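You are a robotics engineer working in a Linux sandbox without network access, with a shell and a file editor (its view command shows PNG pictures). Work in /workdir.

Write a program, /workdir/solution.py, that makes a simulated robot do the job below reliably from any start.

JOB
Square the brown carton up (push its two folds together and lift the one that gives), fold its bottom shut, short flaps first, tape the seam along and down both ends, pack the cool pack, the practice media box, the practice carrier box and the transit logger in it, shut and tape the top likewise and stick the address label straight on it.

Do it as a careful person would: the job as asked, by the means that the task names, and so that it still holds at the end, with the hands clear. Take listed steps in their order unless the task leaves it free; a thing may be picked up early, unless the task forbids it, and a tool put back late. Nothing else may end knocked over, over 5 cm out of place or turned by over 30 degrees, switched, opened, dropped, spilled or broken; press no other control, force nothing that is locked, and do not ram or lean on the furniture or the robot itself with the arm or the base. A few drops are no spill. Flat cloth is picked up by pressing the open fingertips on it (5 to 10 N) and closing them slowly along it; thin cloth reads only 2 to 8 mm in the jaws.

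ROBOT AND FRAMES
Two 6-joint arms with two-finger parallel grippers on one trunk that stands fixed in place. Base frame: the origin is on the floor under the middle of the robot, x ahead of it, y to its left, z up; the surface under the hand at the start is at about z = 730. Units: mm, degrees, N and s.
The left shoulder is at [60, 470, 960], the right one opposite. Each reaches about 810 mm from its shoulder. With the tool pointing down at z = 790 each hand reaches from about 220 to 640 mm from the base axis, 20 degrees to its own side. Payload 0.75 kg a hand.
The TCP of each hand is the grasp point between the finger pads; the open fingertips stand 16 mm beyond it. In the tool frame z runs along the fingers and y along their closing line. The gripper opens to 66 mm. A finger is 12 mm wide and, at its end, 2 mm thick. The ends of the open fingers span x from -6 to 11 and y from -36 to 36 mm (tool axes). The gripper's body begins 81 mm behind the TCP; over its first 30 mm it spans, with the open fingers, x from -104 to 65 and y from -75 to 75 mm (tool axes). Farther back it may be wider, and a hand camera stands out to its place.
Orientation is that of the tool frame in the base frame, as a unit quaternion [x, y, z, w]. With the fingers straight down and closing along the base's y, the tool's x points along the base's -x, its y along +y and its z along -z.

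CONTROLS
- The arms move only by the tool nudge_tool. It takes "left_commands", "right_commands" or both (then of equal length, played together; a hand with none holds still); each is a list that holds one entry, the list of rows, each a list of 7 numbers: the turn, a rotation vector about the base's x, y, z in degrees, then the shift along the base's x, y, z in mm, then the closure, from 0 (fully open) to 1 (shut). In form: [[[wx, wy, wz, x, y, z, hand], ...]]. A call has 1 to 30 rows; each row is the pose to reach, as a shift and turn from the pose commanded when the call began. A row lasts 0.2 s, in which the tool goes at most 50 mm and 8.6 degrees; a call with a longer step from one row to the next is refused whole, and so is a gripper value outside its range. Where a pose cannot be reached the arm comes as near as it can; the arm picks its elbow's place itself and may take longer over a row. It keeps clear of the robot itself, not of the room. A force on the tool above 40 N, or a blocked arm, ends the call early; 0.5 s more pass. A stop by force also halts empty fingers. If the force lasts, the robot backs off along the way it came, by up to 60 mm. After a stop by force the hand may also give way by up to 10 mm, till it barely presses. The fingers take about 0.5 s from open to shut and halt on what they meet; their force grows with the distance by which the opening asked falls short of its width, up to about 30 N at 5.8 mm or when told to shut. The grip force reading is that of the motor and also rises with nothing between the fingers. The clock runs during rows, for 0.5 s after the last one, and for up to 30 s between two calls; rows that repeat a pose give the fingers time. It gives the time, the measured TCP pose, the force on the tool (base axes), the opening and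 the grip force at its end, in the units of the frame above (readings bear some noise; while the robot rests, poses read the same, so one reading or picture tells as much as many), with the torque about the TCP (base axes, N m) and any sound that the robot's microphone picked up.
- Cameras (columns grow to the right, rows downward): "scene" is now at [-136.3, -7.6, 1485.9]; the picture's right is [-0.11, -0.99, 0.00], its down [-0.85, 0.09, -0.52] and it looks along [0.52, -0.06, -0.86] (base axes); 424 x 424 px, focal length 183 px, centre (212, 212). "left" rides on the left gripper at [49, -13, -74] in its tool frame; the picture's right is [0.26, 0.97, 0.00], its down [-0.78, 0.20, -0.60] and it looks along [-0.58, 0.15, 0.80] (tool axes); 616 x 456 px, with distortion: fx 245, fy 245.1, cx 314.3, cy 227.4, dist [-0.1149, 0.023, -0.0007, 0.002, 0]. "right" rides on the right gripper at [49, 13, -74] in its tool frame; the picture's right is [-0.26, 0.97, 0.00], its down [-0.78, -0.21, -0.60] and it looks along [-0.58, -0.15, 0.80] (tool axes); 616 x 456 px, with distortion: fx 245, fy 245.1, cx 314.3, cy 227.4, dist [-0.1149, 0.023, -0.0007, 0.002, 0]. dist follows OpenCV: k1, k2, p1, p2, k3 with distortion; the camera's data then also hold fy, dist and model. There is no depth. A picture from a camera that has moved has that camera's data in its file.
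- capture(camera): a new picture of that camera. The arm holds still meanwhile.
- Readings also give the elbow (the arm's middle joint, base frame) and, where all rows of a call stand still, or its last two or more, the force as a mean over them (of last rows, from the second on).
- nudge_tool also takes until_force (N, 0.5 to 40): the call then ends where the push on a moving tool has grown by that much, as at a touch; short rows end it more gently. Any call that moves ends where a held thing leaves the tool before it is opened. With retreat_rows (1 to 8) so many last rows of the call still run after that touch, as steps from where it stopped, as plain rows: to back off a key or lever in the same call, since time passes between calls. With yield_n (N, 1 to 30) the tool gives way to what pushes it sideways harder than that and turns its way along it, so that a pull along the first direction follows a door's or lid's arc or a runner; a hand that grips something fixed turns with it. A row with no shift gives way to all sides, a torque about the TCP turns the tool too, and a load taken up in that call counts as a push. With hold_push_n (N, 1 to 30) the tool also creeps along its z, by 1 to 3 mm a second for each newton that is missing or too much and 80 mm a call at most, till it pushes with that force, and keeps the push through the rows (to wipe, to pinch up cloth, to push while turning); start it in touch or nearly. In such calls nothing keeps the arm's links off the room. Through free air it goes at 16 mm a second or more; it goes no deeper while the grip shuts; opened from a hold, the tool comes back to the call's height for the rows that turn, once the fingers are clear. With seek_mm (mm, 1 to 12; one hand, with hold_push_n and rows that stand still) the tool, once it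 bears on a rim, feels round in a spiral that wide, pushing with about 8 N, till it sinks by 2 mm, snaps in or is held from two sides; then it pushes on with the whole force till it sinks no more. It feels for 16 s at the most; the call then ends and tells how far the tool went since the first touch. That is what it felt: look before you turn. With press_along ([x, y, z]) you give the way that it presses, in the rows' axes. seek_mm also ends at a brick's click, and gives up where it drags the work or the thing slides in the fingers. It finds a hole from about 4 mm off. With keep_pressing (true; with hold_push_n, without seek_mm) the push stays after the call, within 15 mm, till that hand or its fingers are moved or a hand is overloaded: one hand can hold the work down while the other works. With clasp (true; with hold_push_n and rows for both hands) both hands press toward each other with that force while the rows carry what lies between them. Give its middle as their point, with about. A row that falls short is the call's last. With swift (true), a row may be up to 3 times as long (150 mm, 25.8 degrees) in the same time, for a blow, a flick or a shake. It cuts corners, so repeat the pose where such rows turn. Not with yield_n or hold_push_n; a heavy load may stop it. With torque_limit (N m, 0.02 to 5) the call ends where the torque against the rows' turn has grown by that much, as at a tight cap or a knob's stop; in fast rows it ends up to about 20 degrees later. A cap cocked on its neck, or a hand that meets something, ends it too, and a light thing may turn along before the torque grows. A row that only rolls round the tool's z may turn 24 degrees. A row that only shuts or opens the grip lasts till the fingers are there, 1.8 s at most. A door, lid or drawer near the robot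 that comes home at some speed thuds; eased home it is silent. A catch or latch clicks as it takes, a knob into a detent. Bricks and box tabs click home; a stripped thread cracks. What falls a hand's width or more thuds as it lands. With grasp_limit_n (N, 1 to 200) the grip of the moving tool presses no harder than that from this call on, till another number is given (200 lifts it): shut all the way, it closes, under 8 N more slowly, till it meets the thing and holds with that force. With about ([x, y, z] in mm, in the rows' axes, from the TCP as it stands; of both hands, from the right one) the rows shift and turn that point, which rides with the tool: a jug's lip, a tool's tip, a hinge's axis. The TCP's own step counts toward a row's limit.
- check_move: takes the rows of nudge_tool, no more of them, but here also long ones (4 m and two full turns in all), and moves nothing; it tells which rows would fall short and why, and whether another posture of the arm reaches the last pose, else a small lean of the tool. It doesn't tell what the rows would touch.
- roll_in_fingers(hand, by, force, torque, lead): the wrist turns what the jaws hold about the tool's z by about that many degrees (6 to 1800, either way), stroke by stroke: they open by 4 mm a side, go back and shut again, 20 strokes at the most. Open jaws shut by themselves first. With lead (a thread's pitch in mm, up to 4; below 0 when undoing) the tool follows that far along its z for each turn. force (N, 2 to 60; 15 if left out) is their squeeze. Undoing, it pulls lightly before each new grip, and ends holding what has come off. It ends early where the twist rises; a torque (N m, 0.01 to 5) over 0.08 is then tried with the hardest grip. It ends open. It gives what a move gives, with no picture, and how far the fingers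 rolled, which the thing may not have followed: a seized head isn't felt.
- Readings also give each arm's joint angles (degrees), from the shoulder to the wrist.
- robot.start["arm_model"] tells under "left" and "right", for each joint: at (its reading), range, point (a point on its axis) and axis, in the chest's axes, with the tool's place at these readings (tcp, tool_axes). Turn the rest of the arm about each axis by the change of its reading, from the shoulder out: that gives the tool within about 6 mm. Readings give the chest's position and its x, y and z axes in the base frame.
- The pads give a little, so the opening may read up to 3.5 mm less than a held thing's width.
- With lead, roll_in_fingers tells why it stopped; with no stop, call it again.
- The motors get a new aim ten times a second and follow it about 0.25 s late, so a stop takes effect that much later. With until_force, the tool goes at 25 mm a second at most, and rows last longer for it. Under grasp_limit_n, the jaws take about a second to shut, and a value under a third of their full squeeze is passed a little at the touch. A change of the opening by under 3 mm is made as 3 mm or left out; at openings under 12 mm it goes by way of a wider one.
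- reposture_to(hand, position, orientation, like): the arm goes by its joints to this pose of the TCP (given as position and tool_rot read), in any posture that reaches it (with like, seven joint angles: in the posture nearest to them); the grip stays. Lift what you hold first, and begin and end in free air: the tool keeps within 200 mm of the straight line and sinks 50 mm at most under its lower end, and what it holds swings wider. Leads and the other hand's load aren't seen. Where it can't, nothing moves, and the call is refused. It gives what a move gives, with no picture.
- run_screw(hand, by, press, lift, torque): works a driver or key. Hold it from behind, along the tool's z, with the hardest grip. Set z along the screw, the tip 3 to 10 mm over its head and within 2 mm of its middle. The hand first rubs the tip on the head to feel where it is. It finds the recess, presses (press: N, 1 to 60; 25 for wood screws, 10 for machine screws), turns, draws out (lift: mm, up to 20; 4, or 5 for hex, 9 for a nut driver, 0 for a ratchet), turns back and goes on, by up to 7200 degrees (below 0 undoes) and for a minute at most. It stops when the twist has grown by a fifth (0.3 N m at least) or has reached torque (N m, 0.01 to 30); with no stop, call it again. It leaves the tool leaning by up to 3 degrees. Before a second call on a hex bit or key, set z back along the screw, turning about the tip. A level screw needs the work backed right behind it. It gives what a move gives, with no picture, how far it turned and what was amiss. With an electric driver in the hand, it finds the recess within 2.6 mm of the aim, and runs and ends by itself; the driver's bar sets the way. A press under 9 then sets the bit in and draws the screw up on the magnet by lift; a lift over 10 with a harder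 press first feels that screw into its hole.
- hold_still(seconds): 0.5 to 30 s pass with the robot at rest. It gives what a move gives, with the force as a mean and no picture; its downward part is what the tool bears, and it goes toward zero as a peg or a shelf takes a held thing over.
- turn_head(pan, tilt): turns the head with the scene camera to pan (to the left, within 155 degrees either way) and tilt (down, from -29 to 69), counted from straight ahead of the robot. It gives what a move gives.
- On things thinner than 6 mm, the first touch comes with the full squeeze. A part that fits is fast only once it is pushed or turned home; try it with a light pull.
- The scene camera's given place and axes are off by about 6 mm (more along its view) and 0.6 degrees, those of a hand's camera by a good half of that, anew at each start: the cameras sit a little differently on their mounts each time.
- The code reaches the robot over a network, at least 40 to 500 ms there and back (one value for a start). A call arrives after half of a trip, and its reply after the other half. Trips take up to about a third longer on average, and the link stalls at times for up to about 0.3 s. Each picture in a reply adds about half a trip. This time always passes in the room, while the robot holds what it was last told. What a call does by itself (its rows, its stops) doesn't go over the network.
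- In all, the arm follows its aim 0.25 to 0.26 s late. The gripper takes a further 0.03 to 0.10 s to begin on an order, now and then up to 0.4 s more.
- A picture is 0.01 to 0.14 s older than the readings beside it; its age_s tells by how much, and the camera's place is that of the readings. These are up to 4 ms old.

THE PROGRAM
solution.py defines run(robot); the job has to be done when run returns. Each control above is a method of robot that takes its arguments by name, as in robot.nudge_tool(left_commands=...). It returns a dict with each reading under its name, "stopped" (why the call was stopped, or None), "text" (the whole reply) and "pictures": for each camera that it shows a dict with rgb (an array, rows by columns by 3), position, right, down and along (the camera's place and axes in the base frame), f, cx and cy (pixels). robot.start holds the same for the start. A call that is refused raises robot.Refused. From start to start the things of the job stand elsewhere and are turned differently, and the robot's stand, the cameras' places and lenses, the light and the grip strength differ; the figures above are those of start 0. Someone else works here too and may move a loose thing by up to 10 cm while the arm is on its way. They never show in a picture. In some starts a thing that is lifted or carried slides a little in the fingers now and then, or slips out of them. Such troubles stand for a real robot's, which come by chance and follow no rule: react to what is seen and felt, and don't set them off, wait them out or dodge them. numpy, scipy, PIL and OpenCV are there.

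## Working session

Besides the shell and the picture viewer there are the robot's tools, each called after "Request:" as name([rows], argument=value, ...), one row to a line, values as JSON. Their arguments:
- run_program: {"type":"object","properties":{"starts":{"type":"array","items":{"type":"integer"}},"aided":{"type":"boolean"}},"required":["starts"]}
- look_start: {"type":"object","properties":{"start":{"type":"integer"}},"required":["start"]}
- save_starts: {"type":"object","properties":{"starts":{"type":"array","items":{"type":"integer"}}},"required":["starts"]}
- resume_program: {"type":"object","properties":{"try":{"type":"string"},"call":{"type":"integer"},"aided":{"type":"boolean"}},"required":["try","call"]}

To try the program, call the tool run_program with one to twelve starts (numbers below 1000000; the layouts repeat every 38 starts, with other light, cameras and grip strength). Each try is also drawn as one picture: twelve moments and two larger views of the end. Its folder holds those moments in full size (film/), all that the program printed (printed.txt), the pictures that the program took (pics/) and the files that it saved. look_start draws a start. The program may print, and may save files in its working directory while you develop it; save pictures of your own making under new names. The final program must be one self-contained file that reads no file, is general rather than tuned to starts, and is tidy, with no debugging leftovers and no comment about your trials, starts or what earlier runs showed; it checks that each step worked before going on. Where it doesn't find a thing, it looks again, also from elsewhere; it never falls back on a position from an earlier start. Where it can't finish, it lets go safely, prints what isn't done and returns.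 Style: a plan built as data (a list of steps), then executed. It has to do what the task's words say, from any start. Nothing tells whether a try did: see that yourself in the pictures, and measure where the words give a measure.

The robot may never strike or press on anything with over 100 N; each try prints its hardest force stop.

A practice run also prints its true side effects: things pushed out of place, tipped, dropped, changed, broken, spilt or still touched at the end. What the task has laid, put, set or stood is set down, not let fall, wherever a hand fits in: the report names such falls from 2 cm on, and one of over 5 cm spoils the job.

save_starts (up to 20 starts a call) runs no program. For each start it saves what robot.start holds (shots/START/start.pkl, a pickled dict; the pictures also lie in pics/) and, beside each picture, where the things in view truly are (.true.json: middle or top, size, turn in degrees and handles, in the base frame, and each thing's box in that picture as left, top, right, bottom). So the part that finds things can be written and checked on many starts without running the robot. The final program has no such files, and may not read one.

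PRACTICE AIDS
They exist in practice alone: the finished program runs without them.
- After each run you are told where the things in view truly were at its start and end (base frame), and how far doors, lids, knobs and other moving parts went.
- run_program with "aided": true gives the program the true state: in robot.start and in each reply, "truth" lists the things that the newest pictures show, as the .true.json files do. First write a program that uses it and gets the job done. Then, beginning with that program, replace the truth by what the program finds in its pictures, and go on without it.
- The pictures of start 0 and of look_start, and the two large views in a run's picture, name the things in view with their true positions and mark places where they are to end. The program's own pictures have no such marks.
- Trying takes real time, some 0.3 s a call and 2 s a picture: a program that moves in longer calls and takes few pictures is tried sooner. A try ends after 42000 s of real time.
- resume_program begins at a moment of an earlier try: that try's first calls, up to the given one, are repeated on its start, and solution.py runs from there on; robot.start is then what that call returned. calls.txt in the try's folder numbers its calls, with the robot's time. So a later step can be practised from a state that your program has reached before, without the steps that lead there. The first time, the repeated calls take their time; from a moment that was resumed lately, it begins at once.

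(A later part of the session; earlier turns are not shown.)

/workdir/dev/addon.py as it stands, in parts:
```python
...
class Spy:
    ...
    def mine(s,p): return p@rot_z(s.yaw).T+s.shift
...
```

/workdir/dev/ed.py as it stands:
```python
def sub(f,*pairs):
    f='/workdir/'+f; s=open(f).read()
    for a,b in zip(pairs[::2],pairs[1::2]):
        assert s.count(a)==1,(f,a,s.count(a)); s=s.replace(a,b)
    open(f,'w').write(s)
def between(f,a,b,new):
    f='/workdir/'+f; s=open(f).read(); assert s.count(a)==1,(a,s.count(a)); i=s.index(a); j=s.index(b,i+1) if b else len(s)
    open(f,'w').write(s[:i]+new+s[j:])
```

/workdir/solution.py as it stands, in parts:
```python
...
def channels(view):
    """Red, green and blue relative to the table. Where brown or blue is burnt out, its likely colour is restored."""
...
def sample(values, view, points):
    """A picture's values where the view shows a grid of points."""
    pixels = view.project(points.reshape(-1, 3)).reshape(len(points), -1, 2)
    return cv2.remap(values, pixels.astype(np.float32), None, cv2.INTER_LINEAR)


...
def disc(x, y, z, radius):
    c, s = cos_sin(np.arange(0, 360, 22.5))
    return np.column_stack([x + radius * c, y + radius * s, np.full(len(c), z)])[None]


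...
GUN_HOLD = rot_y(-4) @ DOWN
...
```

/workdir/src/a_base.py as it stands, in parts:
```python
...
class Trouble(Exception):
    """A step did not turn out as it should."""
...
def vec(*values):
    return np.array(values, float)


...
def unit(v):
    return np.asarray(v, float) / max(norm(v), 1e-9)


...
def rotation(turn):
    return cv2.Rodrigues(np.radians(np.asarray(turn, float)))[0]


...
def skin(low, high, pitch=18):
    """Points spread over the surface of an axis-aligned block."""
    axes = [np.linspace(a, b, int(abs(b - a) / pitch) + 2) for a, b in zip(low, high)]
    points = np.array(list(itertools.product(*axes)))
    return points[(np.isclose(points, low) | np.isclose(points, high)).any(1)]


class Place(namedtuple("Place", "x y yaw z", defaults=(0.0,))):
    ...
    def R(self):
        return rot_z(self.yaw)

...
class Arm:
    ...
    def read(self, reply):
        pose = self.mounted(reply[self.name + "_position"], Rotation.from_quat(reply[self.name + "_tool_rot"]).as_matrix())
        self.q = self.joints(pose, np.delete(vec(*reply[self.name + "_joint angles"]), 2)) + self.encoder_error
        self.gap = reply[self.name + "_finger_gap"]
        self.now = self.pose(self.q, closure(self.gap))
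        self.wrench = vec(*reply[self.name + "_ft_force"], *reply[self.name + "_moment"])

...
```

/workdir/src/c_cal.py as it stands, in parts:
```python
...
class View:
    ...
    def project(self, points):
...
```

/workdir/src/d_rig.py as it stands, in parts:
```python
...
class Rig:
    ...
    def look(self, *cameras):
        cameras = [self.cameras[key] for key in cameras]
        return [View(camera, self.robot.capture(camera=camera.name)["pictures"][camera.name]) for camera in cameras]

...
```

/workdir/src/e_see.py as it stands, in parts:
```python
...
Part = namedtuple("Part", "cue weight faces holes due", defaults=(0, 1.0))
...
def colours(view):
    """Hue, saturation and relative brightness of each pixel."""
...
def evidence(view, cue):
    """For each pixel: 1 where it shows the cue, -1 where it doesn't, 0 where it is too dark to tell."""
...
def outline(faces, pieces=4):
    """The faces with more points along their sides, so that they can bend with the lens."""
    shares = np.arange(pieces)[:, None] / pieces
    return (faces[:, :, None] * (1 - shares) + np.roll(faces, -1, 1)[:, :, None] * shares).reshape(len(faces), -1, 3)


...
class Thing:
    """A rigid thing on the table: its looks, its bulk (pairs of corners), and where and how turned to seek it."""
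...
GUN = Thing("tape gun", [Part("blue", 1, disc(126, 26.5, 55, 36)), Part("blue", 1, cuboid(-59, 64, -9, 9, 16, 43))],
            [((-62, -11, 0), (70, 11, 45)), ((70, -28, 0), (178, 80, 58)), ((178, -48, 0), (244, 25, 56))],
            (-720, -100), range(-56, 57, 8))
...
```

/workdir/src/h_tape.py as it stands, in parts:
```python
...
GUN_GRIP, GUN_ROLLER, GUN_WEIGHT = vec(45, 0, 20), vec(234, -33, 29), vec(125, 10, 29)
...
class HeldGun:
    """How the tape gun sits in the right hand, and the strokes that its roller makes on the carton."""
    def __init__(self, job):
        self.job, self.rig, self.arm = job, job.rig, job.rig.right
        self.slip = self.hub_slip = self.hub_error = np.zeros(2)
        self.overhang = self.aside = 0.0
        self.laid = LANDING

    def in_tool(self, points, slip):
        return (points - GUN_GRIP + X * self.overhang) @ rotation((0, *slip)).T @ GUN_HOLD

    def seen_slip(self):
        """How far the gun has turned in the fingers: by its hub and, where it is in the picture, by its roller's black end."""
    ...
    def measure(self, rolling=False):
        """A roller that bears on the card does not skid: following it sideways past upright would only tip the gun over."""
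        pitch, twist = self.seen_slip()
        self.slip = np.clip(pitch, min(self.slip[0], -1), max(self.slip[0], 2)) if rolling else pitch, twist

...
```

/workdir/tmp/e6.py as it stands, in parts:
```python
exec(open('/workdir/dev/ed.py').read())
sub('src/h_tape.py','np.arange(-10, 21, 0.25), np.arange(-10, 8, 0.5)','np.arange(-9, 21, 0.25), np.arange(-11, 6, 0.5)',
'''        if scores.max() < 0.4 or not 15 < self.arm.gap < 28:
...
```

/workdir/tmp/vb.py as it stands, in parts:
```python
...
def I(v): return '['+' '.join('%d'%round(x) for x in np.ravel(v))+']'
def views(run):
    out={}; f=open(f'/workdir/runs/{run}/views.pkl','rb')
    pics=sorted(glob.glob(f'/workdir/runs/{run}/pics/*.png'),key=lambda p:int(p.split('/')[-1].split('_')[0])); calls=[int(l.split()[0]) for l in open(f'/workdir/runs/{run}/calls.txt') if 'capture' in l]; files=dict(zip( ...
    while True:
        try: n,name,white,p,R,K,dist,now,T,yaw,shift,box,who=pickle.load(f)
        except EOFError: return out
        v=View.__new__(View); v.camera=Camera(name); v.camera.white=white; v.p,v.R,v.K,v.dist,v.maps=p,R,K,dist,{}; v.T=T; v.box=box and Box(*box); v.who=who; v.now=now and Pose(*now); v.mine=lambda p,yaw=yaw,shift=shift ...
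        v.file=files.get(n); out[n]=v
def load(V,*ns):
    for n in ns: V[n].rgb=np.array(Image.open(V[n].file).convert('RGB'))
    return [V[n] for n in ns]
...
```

```bash
cd /workdir && cat src/e_see.py && cat tmp/g2.py && cat tmp/vb.py
```

```text
# ---------------------------------------------------------------- finding things in pictures

TINTS = {"brown": (4, 0.085), "pale orange": (4, 0.085), "orange": (0, 0.16), "yellow": (27, 0.14), "pale green": (110, 0.04),
         "green": (110, 0.13), "blue": (-179, 0.14)}  # hue, and the saturation from which it counts
BURNT = 246
# A part's faces show its cue, but for so many last ones, the holes. Print or blur may hide all but the share that is due.
Part = namedtuple("Part", "cue weight faces holes due", defaults=(0, 1.0))


def channels(view):
    """Red, green and blue relative to the table. Where brown or blue is burnt out, its likely colour is restored."""
    rgb = cv2.GaussianBlur(view.rgb.astype(np.float32), (0, 0), 0.6)
    (r, g, b), (burnt_r, burnt_g, burnt_b) = np.moveaxis(rgb / view.camera.white, 2, 0), np.moveaxis(rgb > BURNT, 2, 0)
    brown = burnt_r & (0.4 * g < b) & (b < 0.82 * g)
    g = np.where(brown & burnt_g, np.maximum(g, 1.5 * b), g)
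    r = np.where(brown, np.maximum(r, 1.25 * g), r)
    b = np.where(burnt_b & (r < 0.7 * g), np.maximum(b, 1.45 * g), b)
    return np.float32([r, g, b])


def colours(view):
    """Hue, saturation and relative brightness of each pixel."""
    if "colours" not in view.maps:
        r, g, b = channels(view)
        u, v, level = r - b, (2 * g - r - b) / 3 ** 0.5, np.maximum(np.maximum(r, g), b)
        light = float(np.percentile(level[::4, ::4], 88) * (1 + 0.6 * (view.rgb[::4, ::4] > BURNT).mean()))
        view.maps["colours"] = bearing(v, u), np.hypot(u, v) / (r + g + b + 0.02), level / light
    return view.maps["colours"]


def evidence(view, cue):
    """For each pixel: 1 where it shows the cue, -1 where it doesn't, 0 where it is too dark to tell."""
    if cue not in view.maps:
        hue, saturation, level = colours(view)
        lit, burnt = np.clip((level - 0.38) / 0.15, 0, 1), view.rgb > BURNT
        if cue == "light":
            shown = np.clip((level - 0.65) / 0.25, -1, 1)
        elif cue == "print":
            detail = cv2.morphologyEx(level, cv2.MORPH_BLACKHAT, np.ones((7, 7)))
            shown = np.clip(cv2.blur(detail, (7, 7)) / 0.04 - 1, np.where(burnt[..., 2], -0.1, -0.6), 1) * lit
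        else:
            centre, half = TINTS[cue]
            if "orange" in cue:
                hue = np.where(burnt[..., 0], hue - np.clip(hue, 0, 30), hue)
            if "pale" in cue:
                lit = lit * ~burnt[..., 1]
            kin = np.clip((24 - abs((hue - centre + 180) % 360 - 180)) / 10, 0, 1)
            shown = np.clip((saturation * kin - half) / min(half, 0.14), -1, 1)
            shown = shown * np.where(shown > 0, np.clip((level - 0.1) / 0.1, 0, 1), lit)
        doubtful = "orange" in cue and view.camera.white.max() > BURNT
        view.maps[cue] = np.float32(shown * (0.3 if doubtful else 1))
    return view.maps[cue]


def sample(values, view, points):
    """A picture's values where the view shows a grid of points."""
    pixels = view.project(points.reshape(-1, 3)).reshape(len(points), -1, 2)
    return cv2.remap(values, pixels.astype(np.float32), None, cv2.INTER_LINEAR)


def table_colour(view):
    """The colour of white: the table's or, if that is burnt out, that of the greys in the picture."""
    pixels = view.project(skin((280, -560, TABLE), (620, 420, TABLE), 10)).round().astype(int)
    pixels = pixels[((pixels >= 0) & (pixels < view.rgb.shape[1::-1])).all(1)]
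    samples = view.rgb[pixels[:, 1], pixels[:, 0]].astype(float)
    white = np.median(samples[samples.min(1) >= np.percentile(samples.min(1), 70)], axis=0)
    if white.max() < BURNT:
        return white
    greys = view.rgb[(view.rgb.max(2) < BURNT) & (view.rgb.min(2) > 30)].astype(float)
    return 300 * np.median(greys / greys.mean(1, keepdims=True), axis=0)


def outline(faces, pieces=4):
    """The faces with more points along their sides, so that they can bend with the lens."""
    shares = np.arange(pieces)[:, None] / pieces
    return (faces[:, :, None] * (1 - shares) + np.roll(faces, -1, 1)[:, :, None] * shares).reshape(len(faces), -1, 3)


class Window:
    """The evidence for a part in the region of one view where it may be."""

    def __init__(self, view, part, slack, size):
        self.view = view
        self.signs = [1] * (len(part.faces) - part.holes) + [-1] * part.holes
        points = part.faces.reshape(-1, 3)
        distance = np.linalg.norm(points - view.p, axis=1).mean()
        pixels = view.project((points[:, None] + corners((-slack, -slack, 0), (slack, slack, slack))).reshape(-1, 3))
        shape = view.rgb.shape[1::-1]
        self.low, high = (np.clip(edge, 0, shape).astype(int) for edge in (pixels.min(0), pixels.max(0) + 1))
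        self.usable = (high - self.low).min() > 6 and (points.mean(0) - view.p) @ view.R[:, 2] > 20
        if self.usable:
            region = evidence(view, part.cue)[self.low[1]:high[1], self.low[0]:high[0]]
            extent = np.maximum((high - self.low) * size // (high - self.low).max(), 2)
            self.evidence, self.zoom = cv2.resize(region, tuple(extent.tolist())), extent / (high - self.low)
            self.weight = part.weight * min(distance / view.K[0, 0], 1.6) ** 2 / self.zoom.prod()

    def cover(self, faces):
        pixels = (self.view.project(faces.reshape(-1, 3)) + 0.5 - self.low) * self.zoom - 0.5
        mask = np.zeros(self.evidence.shape, np.float32)
        for polygon, sign in zip((np.clip(pixels, -3000, 3000) * 16).astype(np.int32).reshape(len(faces), -1, 2), self.signs):
            cv2.fillPoly(mask, [polygon], sign, shift=4)
        return mask

    def score(self, faces):
        return self.weight * cv2.sumElems(self.cover(faces) * self.evidence)[0]


def fit(model, guess, steps, views, pull=0.0, size=260):
    """The parameters with which the model's parts cover their cues best, and the share of the worst one that agrees.

    The search starts with the given steps; pull is what a step away from the guess costs, in square mm.
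    """
    guess, steps = vec(*guess), vec(*steps)
    windows = [[window for window in (Window(view, part, 15 + 3 * steps[0], size) for view in views) if window.usable]
               for part in model(*guess)]

    def score(values):
        outlines = [outline(part.faces) for part in model(*values)]
        return (sum(window.score(faces) for faces, group in zip(outlines, windows) for window in group)
                - pull * abs((values - guess) / np.maximum(steps, 1e-9)).sum())

    best, top = guess, score(guess)
    for scale in (1, 0.5, 0.25, 0.12, 0.06):
        for _ in range(8):
            before = best
            for step in np.diag(steps * scale)[steps > 0]:
                for trial in (best + step, best - step):
                    value = score(trial)
                    if value > top:
                        best, top = trial, value
                        break
            if best is before:
                break
            value = score(2 * best - before)
            if value > top:
                best, top = 2 * best - before, value
    shares = []
    for part, group in zip(model(*best), windows):
        for sign in (1, -1)[:1 + bool(part.holes)]:
            votes = [sign * window.weight * window.evidence[window.cover(outline(part.faces)) == sign] for window in group]
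            shares.append(sum(vote.clip(0).sum() for vote in votes) / (part.due * sum(abs(vote).sum() for vote in votes) + 40))
    return best, min(shares)


def in_reach(x):
    return (210 < x) & (x < 675)


def search(thing, views):
    """The few places on the table where a thing's outline, seen from above, matches the views best."""
    cell = 4.0
    xs, ys = np.arange(140, 720, cell), np.arange(*thing.y_range, cell)
    grid = np.stack(np.meshgrid(xs, ys), -1).reshape(-1, 2)
    scores = np.ones((len(thing.yaws), 1)) * in_reach(grid[:, 0])
    for part in thing.parts:
        points = np.column_stack([grid, np.full(len(grid), TABLE + part.faces[..., 2].max())])
        plan = sum(sample(evidence(view, part.cue), view, points.reshape(len(ys), -1, 3)).clip(0) for view in views)
        half = int(np.linalg.norm(part.faces[..., :2], axis=2).max() / cell) + 1.5
        for score, yaw in zip(scores, thing.yaws):
            stamp = np.zeros((int(8 * half),) * 2, np.float32)
            for left, face in zip(range(len(part.faces), 0, -1), part.faces @ rot_z(yaw).T):
                cv2.fillPoly(stamp, [((face[:, :2] / cell + half) * 4).astype(np.int32)], 1 if left > part.holes else -1)
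            stamp = cv2.resize(stamp, None, fx=0.25, fy=0.25, interpolation=cv2.INTER_AREA)
            match = cv2.filter2D(plan, -1, stamp / stamp.clip(0).sum(), borderType=cv2.BORDER_CONSTANT).ravel()
            score *= (0.1 + match.clip(0)) ** (1 / len(thing.parts))
    enough = 0.6 * scores.max()
    for _ in range(5):
        turn, spot = np.unravel_index(scores.argmax(), scores.shape)
        if scores[turn, spot] >= enough:
            yield (*grid[spot], thing.yaws[turn])
        alike = cos_sin(np.subtract(thing.yaws, thing.yaws[turn]))[0] > 0
        scores[np.ix_(alike, np.linalg.norm(grid - grid[spot], axis=1) < 60)] = -np.inf


def locate(thing, views, last=None):
    """The place of a thing that lies on the table, or None. Where it was last seen has the benefit of the doubt."""
    def rated(guess, pull=0.0, credit=1.0):
        (x, y, yaw), agreement = fit(thing.model, guess, (5, 5, 5), views, pull, size=170)
        if last and np.hypot(x - last.x, y - last.y) > 150:
            credit = 0.8
        return credit * agreement * in_reach(x) * (thing in ITEMS or abs(yaw) < 75), Place(x, y, yaw)

    fits = [rated(guess) for guess in search(thing, views)] + ([rated(last[:3], 12, 1.15)] if last else [])
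    if thing in ITEMS:
        fits += [rated(vec(0, 0, turn) + max(fits)[1][:3]) for turn in (90, 180)]
    agreement, place = max(fits)
    return place if agreement > thing.likeness else None


# ---------------------------------------------------------------- what the things look like

def rectangle(x0, x1, y0, y1, z):
    return np.array([[(x0, y0, z), (x1, y0, z), (x1, y1, z), (x0, y1, z)]], float)


def cuboid(x0, x1, y0, y1, z0, z1):
    low, high = rectangle(x0, x1, y0, y1, z0)[0], rectangle(x0, x1, y0, y1, z1)[0]
    return np.array([high, *([low[k - 1], low[k], high[k], high[k - 1]] for k in range(4))])


def disc(x, y, z, radius):
    c, s = cos_sin(np.arange(0, 360, 22.5))
    return np.column_stack([x + radius * c, y + radius * s, np.full(len(c), z)])[None]


class Thing:
    """A rigid thing on the table: its looks, its bulk (pairs of corners), and where and how turned to seek it."""

    likeness = 0.62

    def __init__(self, name, parts, bulk, y_range, yaws):
        self.name, self.parts, self.bulk, self.y_range, self.yaws = name, parts, bulk, y_range, yaws

    def model(self, *place):
        return [part._replace(faces=Place(*place).world(part.faces)) for part in self.parts]

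    def blocks(self, place):
        return [Block(place, low, high) for low, high in self.bulk]


class Item(Thing):
    """A thing to pack: a block of one tint, or with a printed white top that has a stripe along one side."""

    likeness = 0.36

    def __init__(self, name, length, width, height, tint, stripe=None):
        self.length, self.width, self.height = length, width, height
        x, y = length / 2, width / 2
        parts = [Part(tint, 1, cuboid(1 - x, x - 1, 1 - y, y - 1, 0, height - 1))]
        if stripe:
            parts = [Part(stripe, 0.7, rectangle(2 - x, x - 2, 0.54 * y, y - 2, height), due=0.45),
                     Part(tint, 0.5, np.vstack([parts[0].faces[::2], rectangle(2 - x, x - 2, 2 - y, 0.54 * y, height)]), 1),
                     Part("print", 0.3, rectangle(-0.7 * x, 0.7 * x, -0.6 * y, 0.3 * y, height))]
        super().__init__(name, parts, [((-x, -y, 0), (x, y, height))], (-60, 680), range(0, 360 if stripe else 180, 12))


COOL_PACK = Item("cool pack", 100, 54, 24, "blue")
MEDIA_BOX = Item("practice media box", 90, 54, 38, "pale green", "green")
CARRIER_BOX = Item("practice carrier box", 100, 40, 26, "pale orange", "orange")
LOGGER = Item("transit logger", 68, 40, 18, "yellow")
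ITEMS = COOL_PACK, MEDIA_BOX, CARRIER_BOX, LOGGER
GUN = Thing("tape gun", [Part("blue", 1, disc(126, 26.5, 55, 36)), Part("blue", 1, cuboid(-59, 64, -9, 9, 16, 43))],
            [((-62, -11, 0), (70, 11, 45)), ((70, -28, 0), (178, 80, 58)), ((178, -48, 0), (244, 25, 56))],
            (-720, -100), range(-56, 57, 8))
LABEL = Thing("address label",
              [Part("blue", 2, rectangle(41, 57, -38, 38, 76), due=0.7), Part("print", 0.5, rectangle(-48, -30, -24, 24, 76), due=0.7),
               Part("light", 0.5, np.vstack([rectangle(-25, 41, -38, 38, 76), rectangle(-25, 82, 38, 58, 76),
                                             rectangle(-25, 82, -58, -38, 76), rectangle(60, 82, -38, 38, 76)]), 3)],
              [((-34, -60, 0), (85, 60, 75))], (-860, -300), range(-60, 61, 10))
FLAT = Thing("flat carton", [Part("brown", 1, np.vstack([cuboid(-124, 124, -257, -38, 3, 11), cuboid(-122, 122, -38, 108, 2, 7)]))],
             [((-125, -258, 0), (125, 110, 13))], (-520, 420), range(-60, 61, 6))

HALF_WIDTH, HALF_LENGTH, HALF_HEIGHT, FLAP = 78.5, 113.5, 50.75, 74.0
FLAPS = "near", "far", "left", "right"
ON_FLAPS, ON_BOTTOM = 126.0, 52.5  # height of the carton's middle


class Box(namedtuple("Box", "x y yaw z pitch shear near far left right skirt")):
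    """The opened carton: its middle, its turn about its own y, its upper flaps' folds, and its lower half's length."""

    @property
    def middle(self):
        return Place(*self[:4])

    @property
    def rim(self):
        return Place(self.x, self.y, self.yaw, self.z + HALF_HEIGHT)

    @property
    def lid(self):
        return Place(self.x, self.y, self.yaw, self.z + ON_BOTTOM)

    def resting(self):
        """Lying on its side, it is the lower the more it is out of square."""
        return self._replace(z=HALF_WIDTH * cos_sin(self.shear)[0]) if self.pitch else self

    def faces(self):
        across, along = rot_z(self.shear) @ X * HALF_WIDTH, Y * HALF_LENGTH
        faces = []
        for middle, half, fold, top in ((-across, along, self.near, 51), (across, -along, self.far, 51),
                                        (along, across, self.left, 47), (-along, -across, self.right, 47)):
            c, s = cos_sin(fold)
            edge = np.array([middle - half, middle + half]) + Z * top
            faces.append([*edge, *(edge[::-1] - Z * (top + self.skirt))])
            faces.append([*edge, *(edge[::-1] + FLAP * (c * Z + s * unit(np.cross(half, Z))))])
        return np.array(faces) @ rot_y(self.pitch).T

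    def block(self):
        points = self.faces().reshape(-1, 3)
        return Block(self.middle, points.min(0), points.max(0))

    def holds(self, place, margin=0.0):
        x, y, _ = abs(self.middle.local(place.world(ZERO)))
        return x < HALF_WIDTH - margin and y < HALF_LENGTH - margin

    def fitted(self, views, **steps):
        """The carton as the views show it, with its place and the named figures free, and how well it agrees."""
        def model(*values):
            trial = Box(*values).resting()
            return [Part("brown", 1, trial.middle.world(trial.faces()))]

        box, steps = self, [{"x": 8, "y": 8, "yaw": 4, **steps}.get(field, 0) for field in self._fields]
        for _ in range(5):
            values, agreement = fit(model, box, steps, views, pull=6)
            box, before = Box(*values).resting(), box
            if box.middle.distance(before.middle) < 15:
                break
        return box, agreement
exec(open('/workdir/tmp/vb.py').read())
import types,time
N=types.SimpleNamespace
for run in sys.argv[1:]:
    V=views(run); last=-99; out=[]
    for n in sorted(V):
        v=V[n]
        if v.who[0]!='seen_slip' or 'blue tape gun' not in v.T: continue
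        arm=N(now=v.now,gap=22); load(V,n)
        if v.now.p[2]<770: g=HeldGun(N(rig=N(right=0))); out.append([])
        g.arm=arm; g.rig=N(look=lambda a:[v])
        try: s=g.seen_slip()
        except Trouble: s=g.hub_slip; print('slipped',n)
        t=v.T['blue tape gun']; o,c=(GUN_HOLD@v.now.R.T@(v.mine(vec(*p))-v.now.p) for p in (t['handles'][0],t['centre'])); w=np.degrees(np.cross(unit((93,17.5,0)),unit(c-o)))
        true=c+rotation(w)@vec(141,-50.5,0); est=GUN_HOLD@g.in_tool(GUN_ROLLER,s)
        out[-1].append((*w[1:],*g.hub_slip,*g.dbg[2],*(est-true)[1:],g.dbg[0]*10,g.dbg[1]*10)); v.maps={}; v.rgb=None
    for o in out:
        o=np.array(o); print(run,len(o),'hub-true first',o[0,2:4]-o[0,:2],'rest',(o[1:,2:4]-o[1:,:2]).mean(0),(o[1:,2:4]-o[1:,:2]).std(0),'err0',o[0,4:6],'err',o[1:][o[1:,9]>5.5][:,4:6].mean(0),o[1:][o[1:,9]>5.5][:,4:6].std(0),'roller',o[1:,6:8].mean(0),o[1:,6:8].std(0),'ag %.1f'%o[:,8].min(),'seen',(o[:,9]>5.5).sum())
import glob,pickle,sys
from PIL import Image
for f in sorted(glob.glob('/workdir/src/[a-z]_*.py')): exec(compile(open(f).read(),f,'exec'))
np.set_printoptions(precision=1,suppress=True,linewidth=200)
def I(v): return '['+' '.join('%d'%round(x) for x in np.ravel(v))+']'
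def views(run):
    out={}; f=open(f'/workdir/runs/{run}/views.pkl','rb')
    pics=sorted(glob.glob(f'/workdir/runs/{run}/pics/*.png'),key=lambda p:int(p.split('/')[-1].split('_')[0])); calls=[int(l.split()[0]) for l in open(f'/workdir/runs/{run}/calls.txt') if 'capture' in l]; files=dict(zip(calls[::-1],pics[::-1]))
    while True:
        try: n,name,white,p,R,K,dist,now,T,yaw,shift,box,who=pickle.load(f)
        except EOFError: return out
        v=View.__new__(View); v.camera=Camera(name); v.camera.white=white; v.p,v.R,v.K,v.dist,v.maps=p,R,K,dist,{}; v.T=T; v.box=box and Box(*box); v.who=who; v.now=now and Pose(*now); v.mine=lambda p,yaw=yaw,shift=shift:np.asarray(p,float)@rot_z(yaw).T+shift
        v.file=files.get(n); out[n]=v
def load(V,*ns):
    for n in ns: V[n].rgb=np.array(Image.open(V[n].file).convert('RGB'))
    return [V[n] for n in ns]
def draw(vs,faces,out='/workdir/tmp/m.png',scale=1):
    ims=[]
    for v in vs:
        im=v.rgb.copy()
        for F,col in zip(faces,[(255,0,0),(0,255,0),(0,0,255)]):
            for face in outline(F,8): cv2.polylines(im,[(v.project(face)*16).astype(np.int32)],True,col,1,cv2.LINE_AA,4)
        if v.camera.name!='scene': im=im[::-1,::-1]
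        ims.append(np.pad(im,((0,456-len(im)),(0,0),(0,0))))
    Image.fromarray(cv2.resize(np.hstack(ims),None,fx=scale,fy=scale,interpolation=cv2.INTER_AREA)).save(out)
```

```bash
cd /workdir && cat > tmp/g3.py <<'EOF'
exec(open('/workdir/tmp/vb.py').read())
import types,time
N=types.SimpleNamespace
run=sys.argv[1]
V=views(run)
ns=[n for n in sorted(V) if V[n].who[0]=='seen_slip' and 'blue tape gun' in V[n].T]
print(len(ns),ns[:40])
ims=[]
for n in [ns[int(a)] for a in sys.argv[2:]]:
    v,=load(V,n)
    g=HeldGun(N(rig=N(right=0))); g.arm=N(now=v.now,gap=22)
    t=v.T['blue tape gun']; o,c=(GUN_HOLD@v.now.R.T@(v.mine(vec(*p))-v.now.p) for p in (t['handles'][0],t['centre'])); w=np.degrees(np.cross(unit((93,17.5,0)),unit(c-o)))
    print(n,w,o)
    F=g.in_tool(GUN.parts[0].faces,w[1:])@v.now.R.T+v.now.p
    im=v.rgb.copy()
    for face in outline(F,8): cv2.polylines(im,[(v.project(face)*16).astype(np.int32)],True,(255,0,0),1,cv2.LINE_AA,4)
    e=np.uint8(np.dstack([evidence(v,'blue')*127+128]*3))
    ims.append(np.vstack([im[::-1,::-1],e[::-1,::-1]]))
Image.fromarray(cv2.resize(np.hstack(ims),None,fx=.7,fy=.7,interpolation=cv2.INTER_AREA)).save('tmp/m.png')
EOF
python3 tmp/g3.py 100_start11 0 1 10
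```

```text
51 [266, 273, 281, 285, 287, 289, 291, 293, 295, 302, 304, 306, 308, 310, 312, 314, 316, 318, 320, 324, 329, 332, 335, 338, 341, 344, 599, 606, 614, 618, 620, 622, 624, 626, 628, 634, 636, 638, 640, 642]
266 [-0.   0.1 -0.1] [-46.7   0.    9.8]
273 [-2.3 12.3  0.8] [-42.    1.   17.8]
304 [ 0.6 -3.  -0.5] [-47.8   0.2   6.3]
```

View /workdir/tmp/m.png

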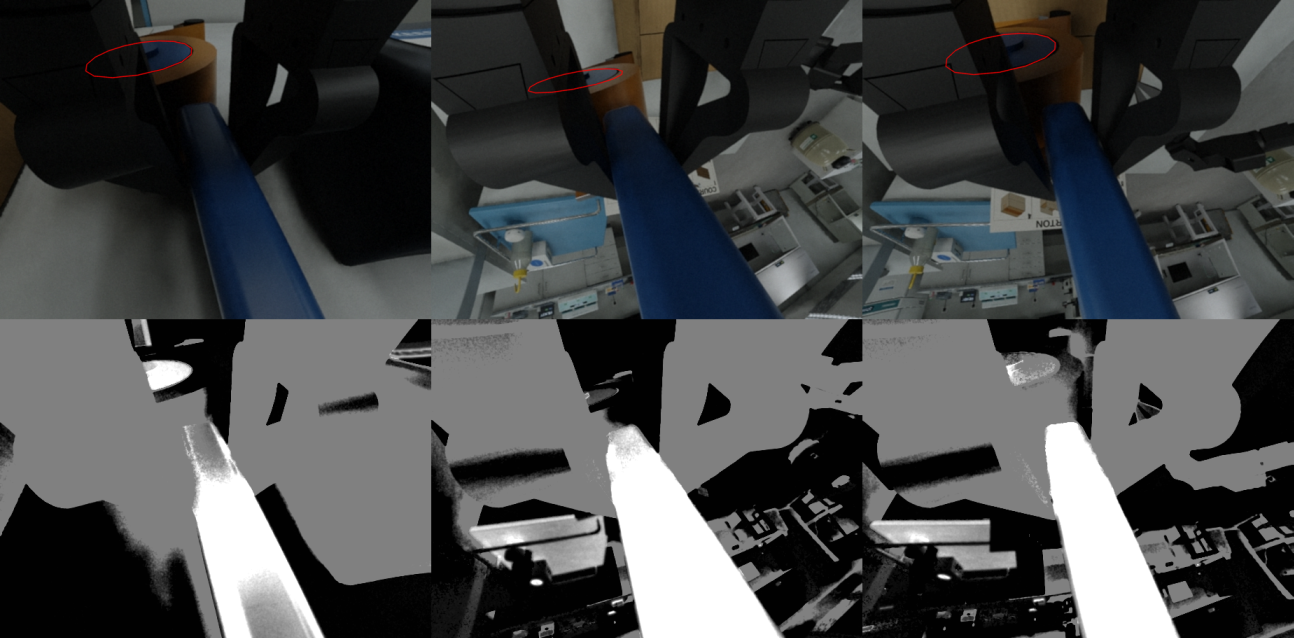

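```bash
cd /workdir && grep -n "def seen_slip" -A16 runs/100_start11/solution.py; grep -n "BEHIND_THE_ROLL =" runs/100_start11/solution.py; cat > tmp/g4.py <<'EOF'
exec(open('/workdir/tmp/vb.py').read())
import types,time
N=types.SimpleNamespace
slips=np.array(list(itertools.product(np.arange(-24,20.1,1),np.arange(-12,12.1,0.5))))
g=HeldGun(N(rig=N(right=0)))
ring=np.vstack([disc(126,26.5,55,r)[0] for r in (39,43,47)]); hub=np.vstack([disc(126,26.5,55,r)[0] for r in (25,29,33)])
RING,HUB=(np.array([g.in_tool(p,s) for s in slips]) for p in (ring,hub))
for run in sys.argv[1:]:
    V=views(run); out=[]
    for n in sorted(V):
        v=V[n]
        if v.who[0]!='seen_slip' or 'blue tape gun' not in v.T: continue
        load(V,n)
        if v.now.p[2]<770: out.append([])
        r,gg,b=channels(v); warm=np.clip((r-b)/(r+gg+b+0.05)/0.15,-1,1)
        sc=sample(warm,v,RING@v.now.R.T+v.now.p).mean(1)-sample(warm,v,HUB@v.now.R.T+v.now.p).mean(1)
        s=slips[sc.argmax()]
        t=v.T['blue tape gun']; o,c=(GUN_HOLD@v.now.R.T@(v.mine(vec(*p))-v.now.p) for p in (t['handles'][0],t['centre'])); w=np.degrees(np.cross(unit((93,17.5,0)),unit(c-o)))
        out[-1].append((*w[1:],*s,sc.max()*10)); v.maps={}; v.rgb=None
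    for o in out:
        o=np.array(o); d=o[:,2:4]-o[:,:2]; print(run,len(o),'first',d[0],'rest',d[1:].mean(0),d[1:].std(0),'max',abs(d).max(0),'score',o[:,4].min().round(1),o[:,4].mean().round(1))
EOF
python3 tmp/g4.py 100_start{11,14,15,17}
```

```text
1530:    def seen_slip(self):
1531-        """How far the gun has turned in the fingers, by where its roller's black end shows."""
1532-        view, = self.rig.look(self.arm)
1533-        level = colours(view)[2]
1534-        darkness = 1 - level / (cv2.morphologyEx(level, cv2.MORPH_CLOSE, np.ones((21, 1))) + 0.03)
1535-        slips = list(itertools.product(np.arange(-9, 21, 0.25), np.arange(-11, 6, 0.5)))
1536-        face = GUN_ROLLER + skin((-8, -9, 25), (8, 9, 25), 4)
1537-        points = np.array([self.in_tool(face, slip) for slip in slips]) @ self.arm.now.R.T + self.arm.now.p
1538-        scores = sample(darkness, view, points).mean(1)
1539-        hidden = scores.max() < 0.55
1540-        if hidden and self.slip[0] > 4 or not 15 < self.arm.gap < 28:
1541-            raise Trouble("the tape gun has slipped")
1542-        return (BEHIND_THE_ROLL, self.slip[1]) if hidden else slips[scores.argmax()]
1543-
1544-    def measure(self, rolling=False):
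1545-        """A roller that bears on the card does not skid: following it sideways past upright would only tip the gun over."""
1546-        pitch, twist = self.seen_slip()
1511:BEHIND_THE_ROLL = -8  # a slip at which the hand's camera loses sight of the roller
100_start11 26 first [-0.1 -0.4] rest [-0.1 -0.3] [0.3 1.5] max [0.9 3.9] score 4.3 8.4
100_start11 25 first [-1.  -0.9] rest [-1.7  2. ] [0.3 0.8] max [2.4 3.4] score 5.4 7.5
100_start14 49 first [ 0.8 -2.1] rest [ 1.2 -0.9] [0.5 0.8] max [2.5 2.5] score 6.8 9.1
100_start14 36 first [-0.5 -1.4] rest [ 0.  -0.5] [0.5 1.5] max [1.3 3. ] score 7.1 8.2
100_start14 33 first [-0.3 -0.7] rest [ 0.6 -1.2] [0.6 1.4] max [1.8 2.9] score 6.0 9.2
100_start15 26 first [ 0.2 -1. ] rest [ 0.2 -0.2] [0.3 1.3] max [1.1 3.2] score 6.9 8.3
100_start15 48 first [ 1.  -1.4] rest [ 0.5 -1. ] [0.6 1.7] max [2.1 5.6] score 6.4 9.1
100_start15 26 first [ 0.8 -2.2] rest [ 0.5 -0.3] [0.4 1.4] max [1.6 4.5] score 6.3 8.1
100_start17 34 first [-1.8  0.3] rest [-2.8  3.6] [0.5 1.1] max [4.1 4.9] score 3.3 4.8
100_start17 2 first [ 0.2 -1.6] rest [1.3 1.6] [0. 0.] max [1.3 1.6] score 5.3 6.8
100_start17 23 first [-0.8 -0.6] rest [-1.   0.7] [0.3 1.1] max [1.7 2.3] score 5.4 6.8
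```

```bash
cd /workdir && cat > tmp/e1.py <<'EOF'
exec(open('dev/ed.py').read())
between('src/h_tape.py','    def seen_slip(self):','    def measure(self, rolling=False):','''    def seen_slip(self):
        """How far the gun has turned in the fingers: by the blue hub in its roll and, where it shows, by its roller's black end."""
        def means(values, points, slips):
            placed = np.array([self.in_tool(points, slip) for slip in slips]) @ self.arm.now.R.T + self.arm.now.p
            return sample(values, view, placed).mean(1)

        view, = self.rig.look(self.arm)
        (r, g, b), level = channels(view), colours(view)[2]
        warmth = np.clip((r - b) / (r + g + b + 0.05) / 0.15, -1, 1)
        slips = skin((-24, -12, 0), (22, 12, 0), 1)[:, :2]
        roll, hub = (means(warmth, np.vstack([disc(*GUN_HUB, radius)[0] for radius in radii]), slips) for radii in ((39, 43, 47), (25, 29, 33)))
        rough = slips[(roll - hub).argmax()]
        if (roll - hub).max() < 0.2 or not 15 < self.arm.gap < 28:
            raise Trouble("the tape gun has slipped")
        darkness = 1 - level / (cv2.morphologyEx(level, cv2.MORPH_CLOSE, np.ones((21, 1))) + 0.03)
        errors = skin((-4, -5, 0), (4, 5, 0), 0.4)[:, :2]
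        scores = means(darkness, GUN_ROLLER + skin((-8, -9, 25), (8, 9, 25), 4), rough + errors)
        if scores.max() > 0.55:
            self.hub_error = errors[scores.argmax()]
        self.dbg = (roll - hub).max(), scores.max(), errors[scores.argmax()], rough
        return rough + self.hub_error

''')
sub('src/h_tape.py','self.slip = self.hub_slip = self.hub_error','self.slip = self.hub_error')
sub('src/e_see.py','GUN = Thing("tape gun", [Part("blue", 1, disc(126, 26.5, 55, 36))','GUN_HUB = 126, 26.5, 55\nGUN = Thing("tape gun", [Part("blue", 1, disc(*GUN_HUB, 36))')
EOF
python3 tmp/e1.py; cat dev/ed.py; grep -n "def skin" -A8 src/a_base.py; grep -n "def rotation" -A6 src/a_base.py; sed -n 20,50p src/h_tape.py
```

```text
def sub(f,*pairs):
    f='/workdir/'+f; s=open(f).read()
    for a,b in zip(pairs[::2],pairs[1::2]):
        assert s.count(a)==1,(f,a,s.count(a)); s=s.replace(a,b)
    open(f,'w').write(s)
def between(f,a,b,new):
    f='/workdir/'+f; s=open(f).read(); assert s.count(a)==1,(a,s.count(a)); i=s.index(a); j=s.index(b,i+1) if b else len(s)
    open(f,'w').write(s[:i]+new+s[j:])
83:def skin(low, high, pitch=18):
84-    """Points spread over the surface of an axis-aligned block."""
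85-    axes = [np.linspace(a, b, int(abs(b - a) / pitch) + 2) for a, b in zip(low, high)]
86-    points = np.array(list(itertools.product(*axes)))
87-    return points[(np.isclose(points, low) | np.isclose(points, high)).any(1)]
88-
89-
90-class Place(namedtuple("Place", "x y yaw z", defaults=(0.0,))):
91-    """A level frame, z above the table."""
64:def rotation(turn):
65-    return cv2.Rodrigues(np.radians(np.asarray(turn, float)))[0]
66-
67-
68-def turn_of(R):
69-    return np.degrees(Rotation.from_matrix(R).as_rotvec())
70-
        self.slip = self.hub_error = np.zeros(2)
        self.overhang = self.aside = 0.0
        self.laid = LANDING

    def in_tool(self, points, slip):
        return (points - GUN_GRIP + X * self.overhang) @ rotation((0, *slip)).T @ GUN_HOLD

    def seen_slip(self):
        """How far the gun has turned in the fingers: by the blue hub in its roll and, where it shows, by its roller's black end."""
        def means(values, points, slips):
            placed = np.array([self.in_tool(points, slip) for slip in slips]) @ self.arm.now.R.T + self.arm.now.p
            return sample(values, view, placed).mean(1)

        view, = self.rig.look(self.arm)
        (r, g, b), level = channels(view), colours(view)[2]
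        warmth = np.clip((r - b) / (r + g + b + 0.05) / 0.15, -1, 1)
        slips = skin((-24, -12, 0), (22, 12, 0), 1)[:, :2]
        roll, hub = (means(warmth, np.vstack([disc(*GUN_HUB, radius)[0] for radius in radii]), slips) for radii in ((39, 43, 47), (25, 29, 33)))
        rough = slips[(roll - hub).argmax()]
        if (roll - hub).max() < 0.2 or not 15 < self.arm.gap < 28:
            raise Trouble("the tape gun has slipped")
        darkness = 1 - level / (cv2.morphologyEx(level, cv2.MORPH_CLOSE, np.ones((21, 1))) + 0.03)
        errors = skin((-4, -5, 0), (4, 5, 0), 0.4)[:, :2]
        scores = means(darkness, GUN_ROLLER + skin((-8, -9, 25), (8, 9, 25), 4), rough + errors)
        if scores.max() > 0.55:
            self.hub_error = errors[scores.argmax()]
        self.dbg = (roll - hub).max(), scores.max(), errors[scores.argmax()], rough
        return rough + self.hub_error

    def measure(self, rolling=False):
        """A roller that bears on the card does not skid: following it sideways past upright would only tip the gun over."""
```

```bash
cd /workdir && cat > tmp/e1.py <<'EOF'
exec(open('dev/ed.py').read())
sub('src/h_tape.py','skin((-24, -12, 0), (22, 12, 0), 1)[:, :2]','np.mgrid[-24:22, -12:12:0.5].reshape(2, -1).T','skin((-4, -5, 0), (4, 5, 0), 0.4)[:, :2]','np.mgrid[-4:4.1:0.25, -5:5.1:0.5].reshape(2, -1).T')
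EOF
python3 tmp/e1.py; cat > tmp/g2.py <<'EOF'
exec(open('/workdir/tmp/vb.py').read())
import types,time
N=types.SimpleNamespace
for run in sys.argv[1:]:
    V=views(run); last=-99; out=[]
    for n in sorted(V):
        v=V[n]
        if v.who[0]!='seen_slip' or 'blue tape gun' not in v.T: continue
        arm=N(now=v.now,gap=22); load(V,n)
        if v.now.p[2]<770: g=HeldGun(N(rig=N(right=0))); out.append([])
        g.arm=arm; g.rig=N(look=lambda a:[v]); t0=time.time()
        try: s=g.seen_slip()
        except Trouble: print('slipped',n); continue
        dt=time.time()-t0
        t=v.T['blue tape gun']; o,c=(GUN_HOLD@v.now.R.T@(v.mine(vec(*p))-v.now.p) for p in (t['handles'][0],t['centre'])); w=np.degrees(np.cross(unit((93,17.5,0)),unit(c-o)))
        true=c+rotation(w)@vec(141,-50.5,0); est=GUN_HOLD@g.in_tool(GUN_ROLLER,s)
        out[-1].append((*w[1:],*s,*g.dbg[2],*(est-true)[1:],g.dbg[0]*10,g.dbg[1]*10)); v.maps={}; v.rgb=None
    for o in out:
        o=np.array(o); seen=o[:,9]>5.5; print(run,len(o),'roller err',o[1:,6:8].mean(0),o[1:,6:8].std(0),abs(o[:,6:8]).max(0),'seen',seen.sum(),'min pitch seen %.1f'%o[seen,0].min(),'hidden',I(o[~seen][:,0]),I(o[~seen][:,6]),I(o[~seen][:,7]),'%.2fs'%dt)
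EOF
python3 tmp/g2.py 100_start{11,14,15,17}
```

```text
100_start11 26 roller err [0.2 0.7] [2.2 2. ] [3.7 4.5] seen 26 min pitch seen -5.8 hidden [] [] [] 0.09s
100_start11 25 roller err [1.6 4.4] [1.6 1.1] [7.6 6. ] seen 25 min pitch seen -0.4 hidden [] [] [] 0.09s
100_start14 49 roller err [-0.4  4.1] [1.9 1.9] [4.8 8.4] seen 31 min pitch seen -6.3 hidden [-7 -9 -9 -10 -10 -10 -10 -10 -10 -10 -9 -8 -9 -9 -9 -8 -9 -10] [-3 -4 -5 -2 1 -1 1 3 0 -3 -1 -3 -1 3 2 4 4 -3] [3 2 4 3 5 6 4 4 5 1 4 3 4 4 5 7 4 6] 0.09s
100_start14 36 roller err [-1.   1.3] [1.5 2.6] [4.4 5.1] seen 36 min pitch seen -3.5 hidden [] [] [] 0.09s
100_start14 33 roller err [-3.4  1. ] [4.6 2.4] [10.6  7.5] seen 16 min pitch seen -7.7 hidden [-8 -8 -9 -10 -10 -10 -10 -10 -10 -10 -9 -9 -9 -8 -8 -8 -7] [-5 -5 -9 -10 -7 -9 -8 -7 -10 -8 -11 -9 -5 -8 1 0 -4] [0 0 2 1 1 1 0 1 -1 0 -1 -1 1 -3 -1 -2 0] 0.09s
100_start15 26 roller err [ 0.1 -0.4] [2.1 1.3] [4.5 3.9] seen 26 min pitch seen -1.5 hidden [] [] [] 0.09s
100_start15 48 roller err [-4.5 -2.8] [4.6 2.5] [17.4  9.6] seen 15 min pitch seen -6.1 hidden [-6 -7 -7 -7 -9 -9 -9 -9 -10 -12 -14 -8 -8 -8 -8 -8 -8 -9 -8 -10 -13 -14 -8 -8 -7 -8 -8 -8 -8 -9 -10 -13 -15] [-5 -7 0 -10 -4 -2 -2 -5 4 -7 -16 -7 -8 -3 -7 -6 -3 -6 2 -7 -9 -16 -8 3 -1 -4 -4 -7 -2 -6 -9 -11 -17] [-2 -6 -4 -5 -3 -3 -4 -4 -1 -4 -10 -2 -3 -3 -2 -3 -4 -5 -1 -4 -4 -7 -3 -1 -4 -2 -4 -3 -1 -5 -3 -7 -9] 0.09s
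100_start15 26 roller err [-0.2 -0.4] [1.9 1.5] [5.2 3.1] seen 26 min pitch seen -4.1 hidden [] [] [] 0.09s
100_start17 34 roller err [5.2 6.2] [8.2 2.7] [31.6  9.8] seen 34 min pitch seen -2.2 hidden [] [] [] 0.09s
100_start17 2 roller err [2.4 8.7] [0. 0.] [4.3 8.7] seen 2 min pitch seen 0.8 hidden [] [] [] 0.09s
100_start17 23 roller err [-0.8  3.3] [1.6 1. ] [5.1 5.4] seen 20 min pitch seen -3.0 hidden [-6 -6 -7] [-5 -5 -3] [2 2 4] 0.09s
```

```bash
cd /workdir && cat > tmp/e1.py <<'EOF'
exec(open('dev/ed.py').read())
sub('src/h_tape.py','''        errors = np.mgrid[-4:4.1:0.25, -5:5.1:0.5].reshape(2, -1).T
''','''        errors = self.hub_error + np.mgrid[-4:4.1:0.25, -5:5.1:0.5].reshape(2, -1).T
''','''        if scores.max() > 0.55:
            self.hub_error = errors[scores.argmax()]
        self.dbg = (roll - hub).max(), scores.max(), errors[scores.argmax()], rough
        return rough + self.hub_error
''','''        self.dbg = (roll - hub).max(), scores.max(), errors[scores.argmax()], rough
        if scores.max() < 0.55:
            return rough + self.hub_error
        self.hub_error = 0.7 * self.hub_error + 0.3 * errors[scores.argmax()]
        return rough + errors[scores.argmax()]
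''')
EOF
python3 tmp/e1.py; python3 tmp/g2.py 100_start{11,14,15,17} 099_start{11,14,15,17} 2>&1 | cut -c1-150
```

```text
100_start11 26 roller err [0.2 0.8] [2.2 2. ] [4.5 4.5] seen 26 min pitch seen -5.8 hidden [] [] [] 0.09s
100_start11 25 roller err [1.6 4.5] [1.6 1.2] [6.9 6.5] seen 25 min pitch seen -0.4 hidden [] [] [] 0.09s
100_start14 49 roller err [-0.8  3.9] [2. 2.] [5.9 8.3] seen 31 min pitch seen -6.3 hidden [-7 -9 -9 -10 -10 -10 -10 -10 -10 -10 -9 -8 -9 -9 -9 -8 -9 
100_start14 36 roller err [-0.8  1.2] [1.7 2.7] [4.5 5.1] seen 36 min pitch seen -3.5 hidden [] [] [] 0.08s
100_start14 33 roller err [-2.5  2.2] [4.  1.9] [8.9 7.5] seen 16 min pitch seen -7.7 hidden [-8 -8 -9 -10 -10 -10 -10 -10 -10 -10 -9 -9 -9 -8 -8 -8 -
100_start15 26 roller err [ 0.5 -0.4] [2.2 1.3] [5.5 3.9] seen 26 min pitch seen -1.5 hidden [] [] [] 0.09s
100_start15 48 roller err [-3.  -1.3] [4.3 2.2] [15.3  7.4] seen 15 min pitch seen -6.1 hidden [-6 -7 -7 -7 -9 -9 -9 -9 -10 -12 -14 -8 -8 -8 -8 -8 -8 
100_start15 26 roller err [-0.4 -0.3] [1.8 1.3] [4.7 2.7] seen 26 min pitch seen -4.1 hidden [] [] [] 0.09s
100_start17 34 roller err [2.5 7. ] [1.  1.6] [ 4.6 10.6] seen 34 min pitch seen -2.2 hidden [] [] [] 0.09s
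100_start17 2 roller err [3.7 8.4] [0. 0.] [4.3 8.4] seen 2 min pitch seen 0.8 hidden [] [] [] 0.09s
100_start17 23 roller err [-1.2  3.2] [2.5 1.1] [8.  5.4] seen 20 min pitch seen -3.0 hidden [-6 -6 -7] [-8 -8 -6] [1 2 3] 0.09s
099_start11 21 roller err [0.4 1.8] [2.3 2.1] [4.8 6.2] seen 21 min pitch seen -3.5 hidden [] [] [] 0.09s
099_start15 21 roller err [ 0.2 -0.4] [1.2 1.6] [3.3 3.2] seen 21 min pitch seen -3.5 hidden [] [] [] 0.09s
099_start15 21 roller err [ 0.6 -0.3] [1.7 1.4] [4.5 2.2] seen 21 min pitch seen -2.2 hidden [] [] [] 0.09s
099_start15 21 roller err [1.2 2. ] [1.  2.1] [3.1 6.7] seen 21 min pitch seen -2.6 hidden [] [] [] 0.09s
099_start17 2 roller err [3.1 9.3] [0. 0.] [3.8 9.3] seen 2 min pitch seen 0.5 hidden [] [] [] 0.09s
```

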